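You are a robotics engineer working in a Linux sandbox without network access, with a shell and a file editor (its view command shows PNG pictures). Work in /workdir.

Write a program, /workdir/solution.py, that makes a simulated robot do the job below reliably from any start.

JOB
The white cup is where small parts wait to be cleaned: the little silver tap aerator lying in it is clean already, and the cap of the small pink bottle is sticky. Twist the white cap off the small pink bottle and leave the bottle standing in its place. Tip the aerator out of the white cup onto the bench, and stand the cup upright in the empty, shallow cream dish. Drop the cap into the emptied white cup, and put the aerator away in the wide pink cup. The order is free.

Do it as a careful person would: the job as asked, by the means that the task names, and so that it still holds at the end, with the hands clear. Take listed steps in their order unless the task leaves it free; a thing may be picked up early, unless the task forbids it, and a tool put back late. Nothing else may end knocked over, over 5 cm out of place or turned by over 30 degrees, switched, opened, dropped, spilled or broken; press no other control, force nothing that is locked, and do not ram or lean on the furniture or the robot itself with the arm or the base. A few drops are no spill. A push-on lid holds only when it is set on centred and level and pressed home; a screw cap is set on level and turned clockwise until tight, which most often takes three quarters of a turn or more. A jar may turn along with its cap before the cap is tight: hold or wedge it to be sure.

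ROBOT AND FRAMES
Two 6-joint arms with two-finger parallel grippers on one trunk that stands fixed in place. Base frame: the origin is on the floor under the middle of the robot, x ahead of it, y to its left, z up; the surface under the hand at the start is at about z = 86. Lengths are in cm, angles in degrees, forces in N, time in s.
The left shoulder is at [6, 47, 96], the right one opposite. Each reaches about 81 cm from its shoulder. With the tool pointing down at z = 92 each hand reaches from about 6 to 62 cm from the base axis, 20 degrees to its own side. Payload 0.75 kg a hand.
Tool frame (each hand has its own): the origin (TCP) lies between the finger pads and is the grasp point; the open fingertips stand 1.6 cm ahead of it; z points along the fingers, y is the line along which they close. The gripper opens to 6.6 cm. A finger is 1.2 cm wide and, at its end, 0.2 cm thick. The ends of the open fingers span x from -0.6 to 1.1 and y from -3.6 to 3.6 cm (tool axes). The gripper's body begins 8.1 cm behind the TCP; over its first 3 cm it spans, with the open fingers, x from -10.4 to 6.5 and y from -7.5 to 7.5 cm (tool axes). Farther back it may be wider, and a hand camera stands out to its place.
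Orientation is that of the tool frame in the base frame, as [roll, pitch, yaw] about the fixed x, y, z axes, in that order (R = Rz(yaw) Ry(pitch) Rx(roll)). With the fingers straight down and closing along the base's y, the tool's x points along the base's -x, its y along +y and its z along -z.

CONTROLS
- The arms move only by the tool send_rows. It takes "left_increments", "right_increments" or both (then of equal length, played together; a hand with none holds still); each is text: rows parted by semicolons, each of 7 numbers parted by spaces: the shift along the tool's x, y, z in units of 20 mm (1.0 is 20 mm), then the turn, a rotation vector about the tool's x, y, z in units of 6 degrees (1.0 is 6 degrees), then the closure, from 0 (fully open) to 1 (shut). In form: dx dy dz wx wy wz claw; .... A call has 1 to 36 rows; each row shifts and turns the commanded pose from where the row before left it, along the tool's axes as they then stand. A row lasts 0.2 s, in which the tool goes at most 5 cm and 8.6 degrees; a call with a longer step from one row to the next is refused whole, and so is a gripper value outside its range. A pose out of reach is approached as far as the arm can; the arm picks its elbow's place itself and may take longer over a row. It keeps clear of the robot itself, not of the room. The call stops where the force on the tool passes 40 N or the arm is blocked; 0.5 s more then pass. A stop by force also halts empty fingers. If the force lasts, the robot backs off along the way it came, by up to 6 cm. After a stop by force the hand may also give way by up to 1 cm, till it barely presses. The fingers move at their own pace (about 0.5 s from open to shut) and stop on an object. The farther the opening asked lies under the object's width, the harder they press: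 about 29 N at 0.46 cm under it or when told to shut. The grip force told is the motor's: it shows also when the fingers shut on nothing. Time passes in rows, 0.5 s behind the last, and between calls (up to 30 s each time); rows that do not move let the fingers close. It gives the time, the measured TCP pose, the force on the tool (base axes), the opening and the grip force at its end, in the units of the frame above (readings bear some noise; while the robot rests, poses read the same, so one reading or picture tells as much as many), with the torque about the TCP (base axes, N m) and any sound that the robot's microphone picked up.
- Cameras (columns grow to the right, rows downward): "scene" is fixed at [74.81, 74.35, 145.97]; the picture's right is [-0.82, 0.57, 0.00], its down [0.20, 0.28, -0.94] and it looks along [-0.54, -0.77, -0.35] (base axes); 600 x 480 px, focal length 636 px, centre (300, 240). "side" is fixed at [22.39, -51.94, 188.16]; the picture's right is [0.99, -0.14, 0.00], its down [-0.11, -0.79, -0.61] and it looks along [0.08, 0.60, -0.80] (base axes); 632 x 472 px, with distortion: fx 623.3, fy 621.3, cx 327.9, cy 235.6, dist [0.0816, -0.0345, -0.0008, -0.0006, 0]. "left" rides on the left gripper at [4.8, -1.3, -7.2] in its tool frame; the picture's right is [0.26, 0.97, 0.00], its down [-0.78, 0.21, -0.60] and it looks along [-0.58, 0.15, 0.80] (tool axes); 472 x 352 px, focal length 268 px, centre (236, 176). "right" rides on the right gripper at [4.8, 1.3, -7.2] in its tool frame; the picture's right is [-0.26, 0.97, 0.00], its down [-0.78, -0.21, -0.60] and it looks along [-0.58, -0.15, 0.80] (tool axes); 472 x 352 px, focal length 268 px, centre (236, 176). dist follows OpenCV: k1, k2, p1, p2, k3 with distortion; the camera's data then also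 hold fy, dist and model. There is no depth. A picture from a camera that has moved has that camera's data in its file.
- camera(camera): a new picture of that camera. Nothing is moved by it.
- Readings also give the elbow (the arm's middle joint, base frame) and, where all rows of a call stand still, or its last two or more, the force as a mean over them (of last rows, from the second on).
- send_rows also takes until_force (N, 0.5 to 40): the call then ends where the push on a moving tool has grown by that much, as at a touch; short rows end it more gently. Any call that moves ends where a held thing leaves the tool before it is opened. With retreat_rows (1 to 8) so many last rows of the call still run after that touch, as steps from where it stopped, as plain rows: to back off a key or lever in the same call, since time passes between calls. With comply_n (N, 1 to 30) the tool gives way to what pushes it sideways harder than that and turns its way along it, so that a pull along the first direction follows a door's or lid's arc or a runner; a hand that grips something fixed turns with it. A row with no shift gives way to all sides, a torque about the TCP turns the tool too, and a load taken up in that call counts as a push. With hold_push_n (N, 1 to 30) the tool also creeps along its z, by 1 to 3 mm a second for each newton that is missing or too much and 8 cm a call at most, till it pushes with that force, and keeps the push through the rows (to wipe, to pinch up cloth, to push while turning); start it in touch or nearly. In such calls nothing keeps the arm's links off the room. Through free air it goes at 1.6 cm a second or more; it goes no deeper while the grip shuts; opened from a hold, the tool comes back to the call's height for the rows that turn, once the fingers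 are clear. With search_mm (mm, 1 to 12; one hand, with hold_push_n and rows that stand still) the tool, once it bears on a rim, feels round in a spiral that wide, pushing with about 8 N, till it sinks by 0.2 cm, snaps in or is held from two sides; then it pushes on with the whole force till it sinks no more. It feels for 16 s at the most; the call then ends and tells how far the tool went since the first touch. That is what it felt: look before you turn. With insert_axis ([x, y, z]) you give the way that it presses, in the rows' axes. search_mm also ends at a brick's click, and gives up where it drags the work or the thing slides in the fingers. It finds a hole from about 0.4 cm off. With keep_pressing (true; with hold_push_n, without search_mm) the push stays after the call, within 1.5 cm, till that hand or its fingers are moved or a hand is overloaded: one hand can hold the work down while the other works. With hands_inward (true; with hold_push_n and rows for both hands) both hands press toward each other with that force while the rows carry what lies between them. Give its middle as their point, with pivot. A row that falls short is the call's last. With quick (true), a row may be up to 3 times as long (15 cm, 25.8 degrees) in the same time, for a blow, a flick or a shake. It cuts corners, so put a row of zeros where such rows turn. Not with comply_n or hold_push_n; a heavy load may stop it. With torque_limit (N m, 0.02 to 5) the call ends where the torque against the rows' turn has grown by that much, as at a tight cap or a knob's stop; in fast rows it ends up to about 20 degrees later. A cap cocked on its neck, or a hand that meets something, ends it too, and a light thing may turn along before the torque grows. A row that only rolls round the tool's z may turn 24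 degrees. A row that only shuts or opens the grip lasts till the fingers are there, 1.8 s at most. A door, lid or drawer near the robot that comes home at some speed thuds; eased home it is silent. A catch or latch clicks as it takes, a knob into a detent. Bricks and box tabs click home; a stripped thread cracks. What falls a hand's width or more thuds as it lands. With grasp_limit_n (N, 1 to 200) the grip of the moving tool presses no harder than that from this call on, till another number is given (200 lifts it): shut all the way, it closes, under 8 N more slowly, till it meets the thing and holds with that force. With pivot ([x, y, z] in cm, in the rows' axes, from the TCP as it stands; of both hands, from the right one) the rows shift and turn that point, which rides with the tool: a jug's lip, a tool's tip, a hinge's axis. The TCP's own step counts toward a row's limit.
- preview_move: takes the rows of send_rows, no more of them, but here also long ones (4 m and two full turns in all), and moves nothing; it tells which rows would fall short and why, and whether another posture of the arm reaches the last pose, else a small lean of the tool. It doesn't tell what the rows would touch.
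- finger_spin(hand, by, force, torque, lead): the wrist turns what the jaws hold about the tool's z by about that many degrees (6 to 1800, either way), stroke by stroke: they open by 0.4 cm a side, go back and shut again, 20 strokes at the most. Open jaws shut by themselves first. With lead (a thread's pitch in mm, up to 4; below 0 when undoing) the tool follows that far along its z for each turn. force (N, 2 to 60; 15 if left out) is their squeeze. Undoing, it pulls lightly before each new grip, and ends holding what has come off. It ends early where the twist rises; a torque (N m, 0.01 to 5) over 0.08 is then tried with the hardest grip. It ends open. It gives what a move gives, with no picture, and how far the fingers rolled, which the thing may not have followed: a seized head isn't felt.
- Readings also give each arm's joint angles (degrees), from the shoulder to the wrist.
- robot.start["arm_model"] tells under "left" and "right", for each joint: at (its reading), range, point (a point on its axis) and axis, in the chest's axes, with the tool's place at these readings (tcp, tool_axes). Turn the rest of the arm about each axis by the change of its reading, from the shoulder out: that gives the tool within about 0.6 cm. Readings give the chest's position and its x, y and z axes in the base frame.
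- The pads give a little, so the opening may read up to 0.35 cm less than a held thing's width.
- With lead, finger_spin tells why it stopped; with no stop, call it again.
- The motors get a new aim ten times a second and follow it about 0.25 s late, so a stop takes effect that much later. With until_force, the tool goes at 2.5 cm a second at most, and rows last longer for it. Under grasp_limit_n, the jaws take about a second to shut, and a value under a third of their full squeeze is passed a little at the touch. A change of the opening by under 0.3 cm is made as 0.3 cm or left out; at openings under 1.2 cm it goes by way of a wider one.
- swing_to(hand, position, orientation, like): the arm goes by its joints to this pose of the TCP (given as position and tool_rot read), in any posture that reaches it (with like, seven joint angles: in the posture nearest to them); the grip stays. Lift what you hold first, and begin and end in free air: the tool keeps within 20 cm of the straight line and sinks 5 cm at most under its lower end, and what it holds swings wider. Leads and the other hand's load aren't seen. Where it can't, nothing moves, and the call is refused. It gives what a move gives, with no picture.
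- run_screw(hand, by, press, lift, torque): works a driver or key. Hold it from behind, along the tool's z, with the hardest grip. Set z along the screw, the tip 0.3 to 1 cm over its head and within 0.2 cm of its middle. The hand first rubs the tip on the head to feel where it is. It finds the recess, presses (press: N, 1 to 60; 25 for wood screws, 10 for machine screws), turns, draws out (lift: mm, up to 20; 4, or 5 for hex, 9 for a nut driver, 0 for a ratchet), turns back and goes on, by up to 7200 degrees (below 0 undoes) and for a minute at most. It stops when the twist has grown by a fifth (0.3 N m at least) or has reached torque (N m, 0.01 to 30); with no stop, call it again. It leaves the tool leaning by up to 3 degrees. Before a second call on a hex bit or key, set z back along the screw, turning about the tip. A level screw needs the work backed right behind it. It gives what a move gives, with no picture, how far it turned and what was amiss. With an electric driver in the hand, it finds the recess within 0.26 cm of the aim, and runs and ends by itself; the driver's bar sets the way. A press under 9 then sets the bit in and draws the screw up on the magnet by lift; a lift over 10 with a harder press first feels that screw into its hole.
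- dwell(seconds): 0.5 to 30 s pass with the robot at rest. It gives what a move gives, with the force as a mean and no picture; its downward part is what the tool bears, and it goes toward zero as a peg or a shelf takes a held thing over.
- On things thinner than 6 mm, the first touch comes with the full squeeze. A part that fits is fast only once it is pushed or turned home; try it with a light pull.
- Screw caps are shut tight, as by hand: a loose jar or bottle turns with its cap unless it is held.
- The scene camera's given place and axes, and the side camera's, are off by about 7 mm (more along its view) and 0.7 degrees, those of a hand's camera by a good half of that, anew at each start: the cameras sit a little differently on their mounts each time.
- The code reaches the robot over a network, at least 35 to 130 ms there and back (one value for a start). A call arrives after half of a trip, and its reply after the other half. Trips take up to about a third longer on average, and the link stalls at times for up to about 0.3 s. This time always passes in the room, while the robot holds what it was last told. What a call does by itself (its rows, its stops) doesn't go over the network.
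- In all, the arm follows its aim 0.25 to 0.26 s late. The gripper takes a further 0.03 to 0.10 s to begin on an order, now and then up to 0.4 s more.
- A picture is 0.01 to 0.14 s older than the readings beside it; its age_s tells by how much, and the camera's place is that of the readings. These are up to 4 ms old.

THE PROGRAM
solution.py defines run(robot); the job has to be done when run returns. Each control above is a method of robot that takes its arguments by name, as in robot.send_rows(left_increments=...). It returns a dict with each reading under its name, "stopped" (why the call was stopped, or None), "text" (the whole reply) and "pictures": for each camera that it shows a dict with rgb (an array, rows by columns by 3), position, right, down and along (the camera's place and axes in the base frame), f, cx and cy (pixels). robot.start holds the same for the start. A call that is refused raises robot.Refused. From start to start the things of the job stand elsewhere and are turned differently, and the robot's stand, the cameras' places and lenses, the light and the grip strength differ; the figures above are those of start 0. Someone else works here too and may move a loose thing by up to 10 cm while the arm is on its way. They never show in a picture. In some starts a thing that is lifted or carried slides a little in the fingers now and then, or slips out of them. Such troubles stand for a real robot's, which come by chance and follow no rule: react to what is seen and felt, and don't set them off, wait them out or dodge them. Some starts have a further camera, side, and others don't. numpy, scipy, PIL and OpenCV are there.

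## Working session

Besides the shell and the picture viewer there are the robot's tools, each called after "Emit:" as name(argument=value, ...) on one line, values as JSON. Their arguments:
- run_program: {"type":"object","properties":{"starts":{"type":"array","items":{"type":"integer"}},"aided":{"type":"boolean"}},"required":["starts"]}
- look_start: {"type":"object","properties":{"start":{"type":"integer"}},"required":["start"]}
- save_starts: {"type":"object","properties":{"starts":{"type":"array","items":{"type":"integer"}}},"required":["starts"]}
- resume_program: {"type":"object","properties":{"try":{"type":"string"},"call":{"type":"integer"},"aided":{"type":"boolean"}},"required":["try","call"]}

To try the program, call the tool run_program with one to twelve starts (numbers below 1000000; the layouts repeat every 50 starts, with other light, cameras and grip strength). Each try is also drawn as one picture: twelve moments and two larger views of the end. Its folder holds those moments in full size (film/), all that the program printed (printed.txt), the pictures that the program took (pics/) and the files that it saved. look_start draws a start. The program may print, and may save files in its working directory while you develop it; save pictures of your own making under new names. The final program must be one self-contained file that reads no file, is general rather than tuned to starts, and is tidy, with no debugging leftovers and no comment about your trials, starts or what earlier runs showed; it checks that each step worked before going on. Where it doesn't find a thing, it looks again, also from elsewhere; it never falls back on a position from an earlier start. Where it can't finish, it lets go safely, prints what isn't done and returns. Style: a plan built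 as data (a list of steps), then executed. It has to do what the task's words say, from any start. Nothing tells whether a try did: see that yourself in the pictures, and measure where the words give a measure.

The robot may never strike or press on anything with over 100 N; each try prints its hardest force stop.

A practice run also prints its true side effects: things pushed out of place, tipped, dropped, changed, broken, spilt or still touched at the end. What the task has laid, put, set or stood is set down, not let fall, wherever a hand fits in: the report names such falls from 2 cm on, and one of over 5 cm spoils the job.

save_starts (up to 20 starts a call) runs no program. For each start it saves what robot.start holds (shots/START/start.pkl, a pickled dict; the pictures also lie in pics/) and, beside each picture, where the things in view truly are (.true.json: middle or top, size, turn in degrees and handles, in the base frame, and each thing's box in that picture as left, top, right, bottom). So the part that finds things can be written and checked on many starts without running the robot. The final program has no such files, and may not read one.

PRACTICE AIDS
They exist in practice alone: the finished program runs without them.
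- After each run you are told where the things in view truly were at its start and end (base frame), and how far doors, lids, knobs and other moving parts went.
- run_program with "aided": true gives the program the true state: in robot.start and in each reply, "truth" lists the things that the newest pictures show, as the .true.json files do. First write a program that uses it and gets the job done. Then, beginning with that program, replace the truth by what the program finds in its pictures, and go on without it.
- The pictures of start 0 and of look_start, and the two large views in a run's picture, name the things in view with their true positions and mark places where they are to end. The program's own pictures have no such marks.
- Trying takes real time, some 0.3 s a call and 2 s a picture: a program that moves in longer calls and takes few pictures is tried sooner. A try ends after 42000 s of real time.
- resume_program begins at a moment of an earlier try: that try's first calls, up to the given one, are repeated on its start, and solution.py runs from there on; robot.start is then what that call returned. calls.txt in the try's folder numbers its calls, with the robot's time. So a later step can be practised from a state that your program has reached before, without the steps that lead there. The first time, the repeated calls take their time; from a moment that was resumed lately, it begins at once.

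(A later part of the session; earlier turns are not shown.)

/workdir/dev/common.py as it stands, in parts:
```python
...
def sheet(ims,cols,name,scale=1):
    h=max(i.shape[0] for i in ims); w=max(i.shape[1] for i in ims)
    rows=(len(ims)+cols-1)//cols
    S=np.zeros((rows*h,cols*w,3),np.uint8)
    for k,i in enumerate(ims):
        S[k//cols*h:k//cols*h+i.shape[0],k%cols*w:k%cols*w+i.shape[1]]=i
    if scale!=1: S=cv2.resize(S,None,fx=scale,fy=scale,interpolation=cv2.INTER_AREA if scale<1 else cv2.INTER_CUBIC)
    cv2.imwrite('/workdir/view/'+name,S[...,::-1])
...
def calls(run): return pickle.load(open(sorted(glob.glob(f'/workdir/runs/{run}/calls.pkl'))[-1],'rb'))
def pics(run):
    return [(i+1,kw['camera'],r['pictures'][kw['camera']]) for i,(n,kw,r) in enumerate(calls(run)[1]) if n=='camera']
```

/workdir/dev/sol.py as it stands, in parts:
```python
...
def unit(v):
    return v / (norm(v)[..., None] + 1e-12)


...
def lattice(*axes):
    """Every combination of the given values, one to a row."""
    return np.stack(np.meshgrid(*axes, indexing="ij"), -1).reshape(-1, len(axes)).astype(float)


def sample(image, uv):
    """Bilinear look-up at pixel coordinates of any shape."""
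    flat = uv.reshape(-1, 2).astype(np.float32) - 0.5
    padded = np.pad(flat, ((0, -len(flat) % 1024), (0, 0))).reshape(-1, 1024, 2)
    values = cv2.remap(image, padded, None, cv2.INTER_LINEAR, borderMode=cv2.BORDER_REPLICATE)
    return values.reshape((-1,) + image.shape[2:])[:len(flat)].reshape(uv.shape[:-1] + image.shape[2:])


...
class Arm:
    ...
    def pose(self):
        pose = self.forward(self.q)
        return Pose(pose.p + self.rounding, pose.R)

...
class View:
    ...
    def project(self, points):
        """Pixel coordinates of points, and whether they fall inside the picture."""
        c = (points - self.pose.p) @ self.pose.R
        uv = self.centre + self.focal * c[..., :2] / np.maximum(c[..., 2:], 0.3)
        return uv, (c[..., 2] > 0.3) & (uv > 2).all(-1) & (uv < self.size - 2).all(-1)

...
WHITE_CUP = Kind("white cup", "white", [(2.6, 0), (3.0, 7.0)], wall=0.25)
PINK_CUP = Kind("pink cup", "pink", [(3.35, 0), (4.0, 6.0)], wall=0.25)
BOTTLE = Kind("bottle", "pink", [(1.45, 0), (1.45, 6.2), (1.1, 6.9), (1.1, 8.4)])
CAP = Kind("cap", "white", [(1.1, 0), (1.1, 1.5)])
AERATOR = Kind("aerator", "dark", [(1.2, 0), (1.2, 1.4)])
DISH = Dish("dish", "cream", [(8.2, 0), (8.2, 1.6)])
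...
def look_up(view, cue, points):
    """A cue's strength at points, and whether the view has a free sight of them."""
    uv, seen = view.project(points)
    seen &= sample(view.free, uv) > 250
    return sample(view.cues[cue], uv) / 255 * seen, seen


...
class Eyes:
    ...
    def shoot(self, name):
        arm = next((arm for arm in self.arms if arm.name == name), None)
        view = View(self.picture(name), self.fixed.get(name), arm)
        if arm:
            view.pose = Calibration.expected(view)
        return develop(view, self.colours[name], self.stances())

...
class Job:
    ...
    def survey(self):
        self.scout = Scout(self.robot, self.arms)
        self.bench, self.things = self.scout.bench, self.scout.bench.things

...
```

```bash
cd /workdir/runs; for s in 0 3; do echo ---- $s; grep -v "^\[55\]" 009_start$s/out.txt | cut -c1-210; done; tail -22 009_start4/out.txt | cut -c1-210
```

```text
---- 0
[68]   locate white cup 3 views [ 25.44 -11.12  86.  ] [0.83] err [-0.06 -0.12  0.  ] tilt 0 @68
[73]  grasp 5.4 13.6 miss [-0.04 -0.02 -0.11]
[74]  plan right: tip the white cup room 1.5 q [  11.   20.  113. -114.  -63. -106.] at [ 39.7 -22.9  90.1]
[89] ON SIDE {'name': 'tap aerator', 'centre': [35.1, -32.8, 87.1], 'size': [2.4, 2.3, 1.4], 'yaw': -80.0, 'tilt': 90, 'foot_top_z': [85.6, 88.6], 'call': 89}
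[89]   locate aerator 2 views [ 34.98 -32.11  87.1 ] [1] err [0. 0. 0.] tilt 90 @89
[89] == stand_cup
[89]  plan right: stand the white cup in the dish room 1.9 q [ 50.  31. 102.  74. -38. -43.] at [ 50.8 -11.   91. ]
[98]   locate dish 3 views [ 50.8 -11.   86. ] [0.22] err [-0.1 -0.1  0. ] tilt 0 @98
[99]  let go white cup at [ 50.73 -10.93  90.05] w 5.35
[105]   locate white cup 3 views [ 51.81 -10.81  86.4 ] [0.87] err [ 0.01 -0.11  0.  ] tilt 0 @105
[105] == pick_up right aerator
[105]  plan right: pick up the aerator room 1.6 q [ 24.   5. 120.   3.  56.  20.] at [ 35.5 -32.7  87.8]
[118] ON SIDE {'name': 'tap aerator', 'centre': [35.1, -32.8, 87.1], 'size': [2.4, 2.3, 1.4], 'yaw': -80.0, 'tilt': 90, 'foot_top_z': [85.6, 88.6], 'call': 118}
[118]   locate aerator 3 views [ 34.98 -32.11  87.1 ] [1] err [0. 0. 0.] tilt 90 @118
[123]  grasp 2.27 14.0 miss [ 0.02 -0.05 -0.12]
[124] == hand_over
[124]  plan right: set down the aerator room 1.5 q [ 64.  40.  63.   3.  78. 110.] at [28.3  1.2 87.8]
[130]  let go aerator at [27.98  1.43 87.46] w 2.24
[138] ON SIDE {'name': 'tap aerator', 'centre': [28.0, 1.4, 87.1], 'size': [2.4, 2.3, 1.4], 'yaw': -130.0, 'tilt': 90, 'foot_top_z': [85.6, 88.6], 'call': 138}
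[138]   locate aerator 4 views [28.45  1.94 87.1 ] [1] err [0. 0. 0.] tilt 90 @138
[138] == pick_up left aerator
[138]  plan left: pick up the aerator room 1.6 q [64. 35. 73.  2. 70. 26.] at [28.3  1.1 87.8]
[145] ON SIDE {'name': 'tap aerator', 'centre': [28.0, 1.4, 87.1], 'size': [2.4, 2.3, 1.4], 'yaw': -130.0, 'tilt': 90, 'foot_top_z': [85.6, 88.6], 'call': 145}
[145]   locate aerator 4 views [28.45  1.94 87.1 ] [1] err [0. 0. 0.] tilt 90 @145
[151]  grasp 2.21 12.9 miss [-0.07  0.05 -0.23]
[152] == put_in left pink cup
[152]  plan left: reach into the pink cup room 3.8 q [  53.   22.   91.    2.   66. -124.] at [32.6 10.8 89.9]
[161]   locate pink cup 4 views [33.04 10.92 86.  ] [0.38] err [-0.06  0.02  0.  ] tilt 0 @161
[162]  let go aerator at [33.06 10.98 89.62] w 2.21
[171]   locate pink cup 4 views [32.84 11.04 86.  ] [0.35] err [-0.16  0.04  0.  ] tilt 0 @171
[173] == uncap
[173] == hold_bottle
[173]  plan left: hold the bottle room 0.9 q [ 78.  37.  98.  86. -68. -45.] at [34.4 -0.1 91.3]
[183]   locate bottle 3 views [34.92 -0.2  86.  ] [0.6] err [-0.08 -0.2   0.2 ] tilt 0 @183
[190]  grasp 2.66 29.2 miss [-0.07  0.11 -0.22]
[190]  plan right: turn the cap room 0.9 q [57. 45. 41.  3. 95. 42.] at [35.3 -0.1 94.9]
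[201]   locate bottle 3 views [38.6   6.24 86.  ] [0.22] err [3.6  6.44 0.2 ] tilt 1 @201
[201]  plan right: turn the cap room 1.6 q [ 50.  45.  47.  27.  71. -49.] at [38.6  6.  95. ]
[212]   locate bottle 3 views [33.52 15.68 86.  ] [0.37] err [-1.48 15.98  0.2 ] tilt 1 @212
[212] TROUBLE the right hand has no room to turn the cap
[212] Traceback (most recent call last):
  File "solution.py", line 1509, in run
    _inner(p)
    ~~~~~~^^^
  File "solution.py", line 1434, in run
    job.uncap()
    ~~~~~~~~~^^
  File "solution.py", line 1485, in g
    r = f(*a, **k)
  File "solution.py", line 1387, in uncap
    poses = self.approach(arm, BOTTLE, self.strokes, "turn the cap", near=[BOTTLE], gap=3.2, least=0.5, plenty=0.8)
  File "solution.py", line 1155, in approach
    move = self.set_out(arm, options(planned), what, lambda move: top, 0.8 * kind.radius, **how)
  File "solution.py", line 1143, in set_out
    move, way = self.bench.plan(arm, options, what, partner=helper.home if free else None, **how)
                ~~~~~~~~~~~~~~~^^^^^^^^^^^^^^^^^^^^^^^^^^^^^^^^^^^^^^^^^^^^^^^^^^^^^^^^^^^^^^^^^^
  File "solution.py", line 1485, in g
    r = f(*a, **k)
  File "solution.py", line 964, in plan
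    raise Trouble(f"the {arm.name} hand has no room to {what}")
<run_path>.Trouble: the right hand has no room to turn the cap

[212] real 594 cpu 30
---- 3
[65]   locate white cup 3 views [ 28.96 -28.88  86.  ] [0.78] err [-0.04 -0.18  0.  ] tilt 0 @65
[68]  grasp 5.45 12.1 miss [ 0.09  0.15 -0.05]
[69]  plan right: tip the white cup room 1.4 q [   5.   22.  109. -122.  -69. -112.] at [ 42.2 -27.9  90. ]
[88]   locate aerator 3 views [ 38.8 -32.1  86. ] [1] err [0. 0. 0.] tilt 180 @88
[88] == stand_cup
[88]  plan right: stand the white cup in the dish room 1.9 q [ 49.  31. 102.  78. -44. -50.] at [ 52.4 -15.5  91. ]
[97]   locate dish 3 views [ 52.4 -15.4  86. ] [0.24] err [-0.  -0.1  0. ] tilt 0 @97
[98]  let go white cup at [ 52.45 -15.34  89.98] w 5.45
[104]   locate white cup 3 views [ 52.7  -15.64  86.4 ] [0.69] err [-0.   -0.14  0.  ] tilt 0 @104
[104] == pick_up right aerator
[104]  plan right: pick up the aerator room 1.8 q [ 24.  10. 114.  -1.  57. 145.] at [ 38.6 -32.4  87.9]
[118]   locate aerator 4 views [ 38.8 -32.1  86. ] [1] err [0. 0. 0.] tilt 180 @118
[123]  grasp 2.3 13.9 miss [ 0.01 -0.06 -0.06]
[124] == hand_over
[124]  plan right: set down the aerator room 1.5 q [ 61.  44.  57.  -1.  80. -38.] at [32.4  0.4 87.8]
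[129]  let go aerator at [32.6   0.02 86.89] w 2.3
[137]   locate aerator 4 views [32.7  0.2 86. ] [1] err [0. 0. 0.] tilt 180 @137
[137] == pick_up left aerator
[137]  plan left: pick up the aerator room 1.8 q [61. 43. 59. -2. 78. 29.] at [33.   0.  87.9]
[149]   locate aerator 4 views [32.7  0.2 86. ] [1] err [0. 0. 0.] tilt 180 @149
[153]  grasp 2.23 12.9 miss [-0.01  0.2  -0.3 ]
[154] == put_in left pink cup
[154]  plan left: reach into the pink cup room 3.8 q [  42.   29.   79.   -2.   71. -140.] at [42.2 15.  89.9]
[162]   locate pink cup 4 views [42.52 15.12 86.  ] [0.38] err [-0.18  0.02  0.  ] tilt 0 @162
[163]  let go aerator at [42.51 15.55 88.94] w 2.23
[172]   locate pink cup 4 views [42.88 16.32 86.  ] [0.23] err [ 0.38  1.02 -7.6 ] tilt 1 @172
[175] == uncap
[175] == hold_bottle
[175]  plan left: hold the bottle room 0.9 q [ 68.  37.  97.  47. -43. -35.] at [39.5 -4.8 91.3]
[188]   locate bottle 3 views [41.32 -6.24 86.  ] [0.34] err [ 0.62 -0.74  0.  ] tilt 11 @188
[188]  plan left: hold the bottle room 0.9 q [ 67.  39.  93.  48. -41. -37.] at [40.8 -5.9 91.3]
[199]   locate bottle 3 views [ 35.72 -11.92  86.  ] [0.29] err [-12.08 -12.92   2.8 ] tilt 91 @199
[199]  plan left: hold the bottle room 0.9 q [ 75.  44.  83.  63. -44. -49.] at [ 35.2 -11.6  91.3]
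[206]   locate bottle 3 views [ 33.6  -17.76  86.  ] [0.19] err [-14.2  -18.76   2.8 ] tilt 91 @206
[206]  plan left: hold the bottle room 0.9 q [ 79.  54.  63.  76. -44. -64.] at [ 33.1 -17.4  91.3]
[215]   locate bottle 3 views [ 21.2  -21.36  86.  ] [0.19] err [-26.6  -22.36   2.8 ] tilt 91 @215
[215] TROUBLE the bottle keeps moving
[215] Traceback (most recent call last):
  File "solution.py", line 1509, in run
    _inner(p)
    ~~~~~~^^^
  File "solution.py", line 1434, in run
    job.uncap()
    ~~~~~~~~~^^
  File "solution.py", line 1485, in g
    r = f(*a, **k)
  File "solution.py", line 1386, in uncap
    self.hold_bottle()
    ~~~~~~~~~~~~~~~~^^
  File "solution.py", line 1485, in g
    r = f(*a, **k)
  File "solution.py", line 1362, in hold_bottle
    self.left.trace(self.approach(self.left, BOTTLE, options, "hold the bottle", near=[BOTTLE], plenty=1.4))
                    ~~~~~~~~~~~~~^^^^^^^^^^^^^^^^^^^^^^^^^^^^^^^^^^^^^^^^^^^^^^^^^^^^^^^^^^^^^^^^^^^^^^^^^^
  File "solution.py", line 1161, in approach
    raise Trouble(f"the {kind.name} keeps moving")
<run_path>.Trouble: the bottle keeps moving

[215] real 592 cpu 30
  File "solution.py", line 1509, in run
    _inner(p)
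    ~~~~~~^^^
  File "solution.py", line 1434, in run
    job.uncap()
    ~~~~~~~~~^^
  File "solution.py", line 1485, in g
    r = f(*a, **k)
  File "solution.py", line 1387, in uncap
    poses = self.approach(arm, BOTTLE, self.strokes, "turn the cap", near=[BOTTLE], gap=3.2, least=0.5, plenty=0.8)
  File "solution.py", line 1155, in approach
    move = self.set_out(arm, options(planned), what, lambda move: top, 0.8 * kind.radius, **how)
  File "solution.py", line 1143, in set_out
    move, way = self.bench.plan(arm, options, what, partner=helper.home if free else None, **how)
                ~~~~~~~~~~~~~~~^^^^^^^^^^^^^^^^^^^^^^^^^^^^^^^^^^^^^^^^^^^^^^^^^^^^^^^^^^^^^^^^^^
  File "solution.py", line 1485, in g
    r = f(*a, **k)
  File "solution.py", line 964, in plan
    raise Trouble(f"the {arm.name} hand has no room to {what}")
<run_path>.Trouble: the right hand has no room to turn the cap

[206] real 567 cpu 29
```

```bash
cd /workdir/dev; cat > tr.py <<'EOF'
# tr.py run name from to : truth trace of a thing with the arms' readings
import sys; from common import *
run,name,a,b=sys.argv[1],sys.argv[2],int(sys.argv[3]),int(sys.argv[4])
st,cs=calls(run); last=None
for k in range(a,min(b,len(cs))+1):
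    n,kw,r=cs[k-1]
    t=[(t['centre'],t['yaw'],t['tilt']) for t in r.get('truth',[]) if t['name'].endswith(name)]
    arm=sys.argv[5] if len(sys.argv)>5 else None
    line=(t, (np.round(r[arm+'_position'],2).tolist(),r[arm+'_finger_gap']) if arm and arm+'_position' in r else '')
    if line!=last and (t or line[1]): print(k,n[:6],''.join(x[0] for x in kw if 'incr' in x),r.get('clock'),*line)
    last=line
EOF
python3 tr.py 009_start0 aerator 74 90; python3 tr.py 009_start3 aerator 69 90; python3 tr.py 009_start4 aerator 69 90; python3 tr.py 009_start0 "rinsing cup" 72 105 right;  python3 tr.py 009_start4 "bottle" 172 200 left
```

```text
74 send_r r 127.6 [([25.4, -11.0, 89.1], -114.0, 0)] 
75 send_r l 135.0 [([25.5, -10.9, 89.4], -114.0, 1)] 
76 send_r r 137.6 [([39.7, -22.4, 89.1], -125.0, 0)] 
77 send_r r 144.0 [([42.2, -20.5, 88.8], -51.0, 96)] 
78 send_r r 144.7 [([42.3, -20.6, 88.7], -51.0, 96)] 
79 dwell  146.8 [([42.4, -20.6, 88.7], -51.0, 96)] 
80 send_r r 152.9 [([41.7, -20.3, 88.9], -48.0, 105)] 
81 send_r r 158.9 [([35.1, -32.8, 87.1], -80.0, 90)] 
69 send_r r 127.2 [([29.1, -28.6, 89.0], -129.0, 0)] 
70 send_r l 134.9 [([29.3, -28.6, 89.2], -129.0, 0)] 
71 send_r r 136.9 [([42.5, -27.6, 88.8], -129.0, 0)] 
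72 send_r r 143.3 [([45.2, -25.3, 88.8], -49.0, 98)] 
73 send_r r 144.1 [([45.2, -25.4, 88.7], -49.0, 98)] 
74 send_r r 144.9 [([45.1, -25.5, 88.9], -49.0, 98)] 
75 send_r r 145.7 [([45.2, -25.5, 89.0], -50.0, 98)] 
76 send_r r 146.5 [([45.3, -25.5, 89.0], -50.0, 99)] 
77 send_r r 147.3 [([45.2, -25.5, 88.6], -49.0, 98)] 
78 dwell  149.4 [([45.3, -25.6, 88.6], -49.0, 98)] 
79 send_r r 156.8 [([38.8, -32.1, 86.7], -64.0, 180)] 
69 send_r r 126.0 [([35.6, -9.5, 87.1], -83.0, 0)] 
71 send_r r 128.3 [([35.6, -9.6, 87.1], -84.0, 0)] 
72 send_r r 129.5 [([35.6, -9.6, 89.1], -84.0, 0)] 
73 send_r l 137.7 [([35.7, -9.5, 89.4], -84.0, 1)] 
74 send_r r 145.1 [([44.6, -7.7, 88.7], 46.0, 1)] 
75 send_r r 151.5 [([46.6, -4.8, 88.8], 155.0, 98)] 
76 send_r r 152.3 [([46.5, -4.8, 88.6], 155.0, 98)] 
77 send_r r 153.1 [([46.3, -4.5, 89.1], 156.0, 98)] 
78 send_r r 153.9 [([46.4, -4.5, 89.0], 156.0, 98)] 
79 dwell  156.0 [([46.4, -4.5, 89.1], 156.0, 98)] 
80 send_r r 163.6 [([45.3, -4.5, 89.4], 166.0, 109)] 
81 send_r r 171.0 [([50.1, -17.9, 87.1], 136.0, 90)] 
72 send_r r 125.1 [([25.5, -11.0, 89.5], -115.0, 0)] ([27.85, -11.24, 90.92], 6.61)
73 send_r r 126.4 [([25.4, -11.0, 89.5], -115.0, 0)] ([27.82, -11.28, 90.81], 5.4)
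74 send_r r 127.6 [([25.3, -11.0, 91.6], -114.0, 0)] ([27.7, -11.24, 92.95], 5.4)
75 send_r l 135.0 [([25.5, -10.9, 91.8], -114.0, 1)] ([27.81, -11.15, 93.2], 5.4)
76 send_r r 137.6 [([39.7, -22.4, 91.5], -125.0, 0)] ([41.92, -23.17, 92.79], 5.4)
77 send_r r 144.0 [([40.2, -21.9, 89.8], -50.0, 93)] ([41.74, -23.1, 90.43], 5.4)
78 send_r r 144.7 [([40.4, -22.0, 89.7], -50.0, 92)] ([41.83, -23.18, 90.29], 5.4)
79 dwell  146.8 [([40.4, -22.0, 89.7], -50.0, 92)] ([41.9, -23.16, 90.25], 5.4)
80 send_r r 152.9 [([40.3, -22.0, 89.6], -42.0, 102)] ([41.89, -23.19, 90.07], 5.4)
81 send_r r 158.9 [([40.1, -21.9, 90.3], -35.0, 109)] ([41.81, -23.19, 90.63], 5.4)
82 send_r r 164.9 [([39.9, -21.8, 90.6], -28.0, 116)] ([41.81, -23.12, 90.87], 5.4)
83 send_r r 170.8 [([39.8, -21.8, 90.7], -23.0, 120)] ([41.85, -23.15, 90.95], 5.4)
84 dwell  172.9 [([39.8, -21.8, 90.8], -23.0, 120)] ([41.86, -23.14, 90.98], 5.4)
85 send_r r 176.3 [([39.9, -20.2, 93.7], -23.0, 120)] ([41.9, -21.47, 94.07], 5.4)
86 send_r r 182.5 [([39.7, -20.7, 95.0], -125.0, 2)] ([41.99, -21.54, 96.1], 5.35)
87 dwell  183.5 [([39.7, -20.7, 94.9], -125.0, 2)] ([41.95, -21.54, 96.03], 5.35)
88 camera  None [([39.7, -20.7, 94.9], -125.0, 2)] 
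90 send_r l 185.8 [([39.7, -20.7, 94.9], -125.0, 2)] ([41.93, -21.55, 95.99], 5.35)
91 send_r r 191.7 [([51.1, -11.0, 93.8], 145.0, 4)] ([51.46, -11.77, 93.74], 5.35)
92 send_r r 192.5 [([51.2, -10.8, 93.8], 145.0, 4)] ([51.53, -11.54, 93.85], 5.35)
93 send_r r 193.3 [([51.2, -10.7, 93.8], 145.0, 3)] ([51.5, -11.44, 93.83], 5.35)
94 send_r r 194.0 [([51.2, -10.8, 94.0], 145.0, 3)] ([51.57, -11.57, 93.98], 5.35)
95 dwell  195.1 [([51.3, -10.9, 94.1], 144.0, 4)] ([51.61, -11.65, 94.07], 5.35)
96 camera  None [([51.3, -10.9, 94.1], 144.0, 4)] 
99 send_r r 197.9 [([51.0, -10.9, 90.6], 145.0, 3)] ([51.32, -11.66, 90.56], 5.35)
100 send_r r 198.7 [([51.8, -10.7, 89.9], 145.0, 0)] ([51.34, -11.82, 90.46], 6.55)
101 send_r r 200.7 [([51.8, -10.7, 89.9], 145.0, 0)] ([46.51, -12.55, 92.39], 6.55)
102 dwell  201.7 [([51.8, -10.7, 89.9], 145.0, 0)] ([46.48, -12.57, 92.41], 6.55)
103 camera  None [([51.8, -10.7, 89.9], 145.0, 0)] 
172 camera  None [([40.0, 0.0, 90.0], -90.0, 0)] 
175 send_r l 326.3 [([40.0, 0.0, 90.0], -90.0, 0)] ([43.55, 12.61, 89.82], 2.18)
176 send_r l 331.9 [([40.0, 0.0, 90.0], -90.0, 0)] ([43.66, 12.61, 89.8], 2.29)
178 send_r l 335.6 [([40.0, 0.0, 90.0], -90.0, 0)] ([43.51, 12.81, 96.92], 2.98)
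179 send_r l 336.6 [([40.0, 0.0, 90.0], -90.0, 0)] ([43.52, 12.8, 97.02], 6.57)
180 dwell  337.7 [([40.0, 0.0, 90.0], -90.0, 0)] ([43.53, 12.77, 97.07], 6.57)
181 camera  None [([40.0, 0.0, 90.0], -90.0, 0)] 
185 send_r l 345.0 [([40.0, 0.0, 90.0], -90.0, 0)] ([30.02, 46.94, 115.55], 6.57)
186 send_r r 351.6 [([40.0, 0.0, 90.0], -90.0, 0)] ([29.91, 46.95, 115.5], 6.57)
187 send_r r 356.9 [([40.0, 0.0, 90.0], -90.0, 0)] ([29.86, 46.93, 115.5], 6.57)
188 send_r r 361.3 [([40.0, 0.0, 90.0], -90.0, 0)] ([29.83, 46.92, 115.51], 6.57)
189 send_r l 365.0 [([40.0, 0.0, 90.0], -90.0, 0)] ([42.65, 9.49, 101.39], 6.57)
190 swing_  366.2 [([40.0, 0.0, 90.0], -90.0, 0)] ([39.87, 4.84, 98.94], 6.57)
191 send_r l 368.0 [([40.0, 0.0, 90.0], -90.0, 0)] ([35.32, 0.99, 92.67], 6.57)
192 send_r l 368.8 [([40.0, 0.0, 90.0], -90.0, 0)] ([35.52, 0.59, 92.66], 6.57)
193 send_r l 369.6 [([40.0, 0.0, 90.0], -90.0, 0)] ([35.5, 0.56, 92.76], 6.57)
194 dwell  370.7 [([40.0, 0.0, 90.0], -90.0, 0)] ([35.51, 0.55, 92.87], 6.57)
195 camera  None [([40.0, 0.0, 90.0], -90.0, 0)] 
198 send_r l 372.7 [([40.0, 0.0, 90.0], -90.0, 0)] ([38.21, -1.46, 91.31], 6.57)
199 send_r l 373.4 [([40.0, 0.0, 90.0], -90.0, 0)] ([38.27, -1.49, 91.2], 6.57)
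200 send_r l 374.2 [([40.0, 0.0, 90.0], -90.0, 0)] ([38.41, -1.39, 91.26], 6.57)
```

```bash
cd /workdir/dev; python3 - <<'EOF'
from common import *
P={n:p for n,c,p in pics('009_start0')}
print([(n,c[0:2]) for n,c,p in pics('009_start0') if n>55])
ns=[n for n in P if 198<n<202]+[n for n in P if 157<n<162][:2]+[n for n in P if 95<n<99][:1]
sheet([cv2.resize(P[n]['rgb'],(472,352),interpolation=cv2.INTER_AREA) for n in ns],3,'a.png'); print(ns)
EOF
```

```text
[(66, 'le'), (67, 'sc'), (68, 'si'), (88, 'le'), (89, 'sc'), (96, 'le'), (97, 'sc'), (98, 'si'), (103, 'le'), (104, 'sc'), (105, 'si'), (116, 'le'), (117, 'ri'), (118, 'sc'), (135, 'le'), (136, 'ri'), (137, 'sc'), (138, 'si'), (142, 'le'), (143, 'ri'), (144, 'sc'), (145, 'si'), (158, 'le'), (159, 'ri'), (160, 'sc'), (161, 'si'), (168, 'le'), (169, 'ri'), (170, 'sc'), (171, 'si'), (181, 'ri'), (182, 'sc'), (183, 'si'), (199, 'ri'), (200, 'sc'), (201, 'si'), (210, 'ri'), (211, 'sc'), (212, 'si')]
[199, 200, 201, 158, 159, 96]
```

View /workdir/view/a.png

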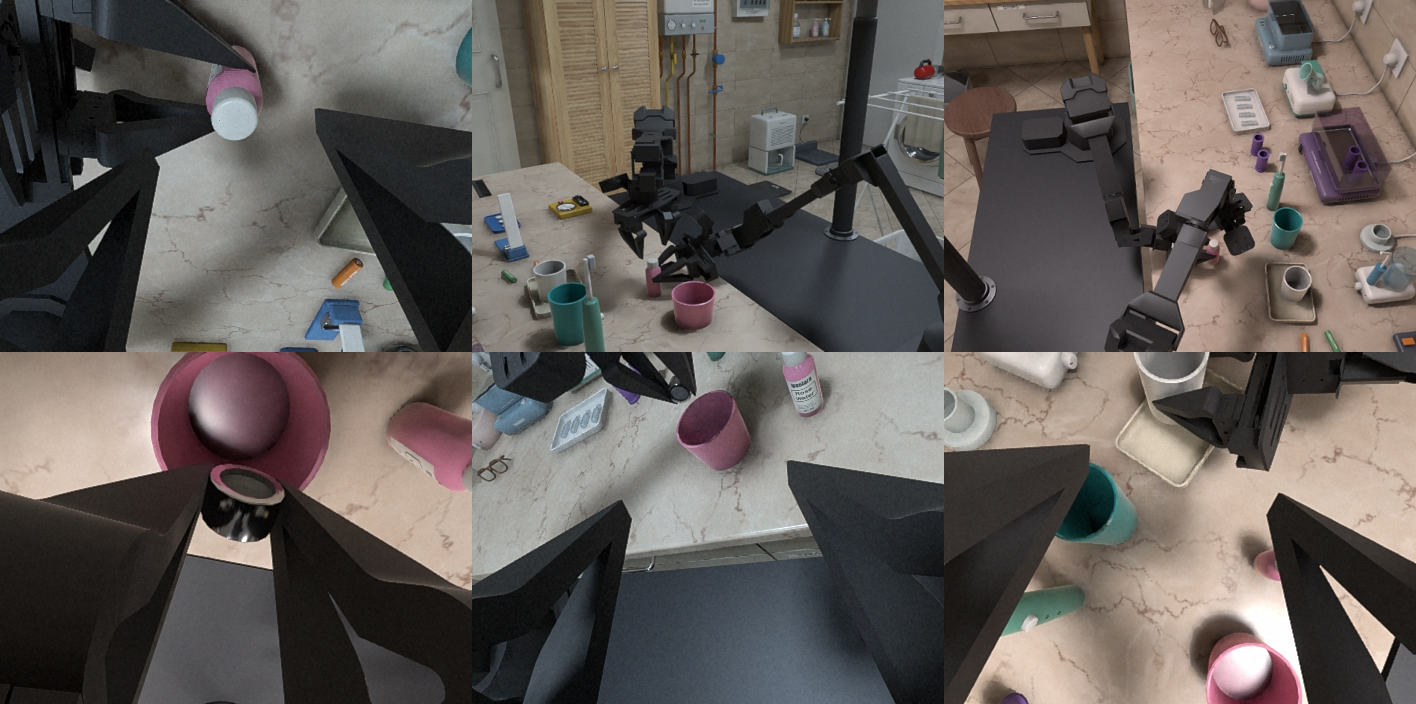

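```bash
cd /workdir/dev; cat > rp.py <<'EOF'
"""replay a logged run offline with the current sources"""
from off import *
from common import pics
class Done(BaseException): pass
class Replay:
    class Refused(Exception): pass
    def __init__(s,run,upto=None):
        s.start,s.cs=calls(run); s.k=0; s.upto=upto or len(s.cs)
    def __getattr__(s,name):
        if name.startswith('_'): raise AttributeError(name)
        def call(**kw):
            if s.k>=s.upto or s.cs[s.k][0]!=name: raise Done(s.k)
            s.k+=1; r=s.cs[s.k-1][2]
            if 'refused' in r: raise s.Refused(r['refused'])
            return r
        return call
NAMES={WHITE_CUP:'rinsing cup',PINK_CUP:'mixing cup',BOTTLE:'mini rose water bottle',DISH:'trinket dish',CAP:'mini rose water bottle cap',AERATOR:'tap aerator'}
def surveyed(run):
    """job after the survey, plus a function giving the developed view of any camera call"""
    rp=Replay(run); job=Job(rp)
    import io,contextlib
    with contextlib.redirect_stdout(io.StringIO()): job.survey()
    job.after=rp.k
    def at(n):
        for nm,kw,r in rp.cs[:n]:
            if 'left_position' in r: job.robot.reading=r
    def view(n):
        at(n); rp.k=n-1; v=job.scout.eyes.shoot(rp.cs[n-1][1]['camera']); v.n=n; v.name=rp.cs[n-1][1]['camera']; return v
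    def true(kind,n):
        ts=[t for r in [rp.start]+[c[2] for c in rp.cs[:n]] for t in r.get('truth',[]) if t['name']==NAMES[kind]]
        return ts[-1] if ts else None
    groups=[]
    for n,c,p in pics(run):
        if n>job.after:
            if groups and groups[-1][-1]==n-1: groups[-1].append(n)
            else: groups.append([n])
    job.at=at; job.true=true; job.groups=groups
    return job,view
EOF
cat > t14.py <<'EOF'
from rp import *
ims=[]
for run in ('009_start0','009_start4'):
    job,view=surveyed(run)
    for g in job.groups:
        T=job.true(AERATOR,g[-1])
        if not T or T['centre'][2]>87.25 or T['tilt']!=90: continue
        for n in g:
            v=view(n); c=np.array(T['centre']); a=np.arange(-3.5,3.5,.05); P=lattice(c[0]-a,c[1]-a,[87.2]).reshape(len(a),len(a),3)
            uv,seen=v.project(P)
            if not look_up(v,'dark',c)[1]: continue
            im=np.ascontiguousarray(sample(v.rgb,uv)); cv2.drawMarker(im,(70,70),(255,255,0),0,5)
            cv2.putText(im,f"{n}{v.name[:2]} el{np.degrees(np.arcsin(unit(v.pose.p-c)[2])):.0f} y{T['yaw']:.0f}",(2,11),0,.4,(255,255,0)); ims.append(im)
sheet(ims,8,'a.png',1.25)
EOF
python3 t14.py
```

```text
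(no output)
```

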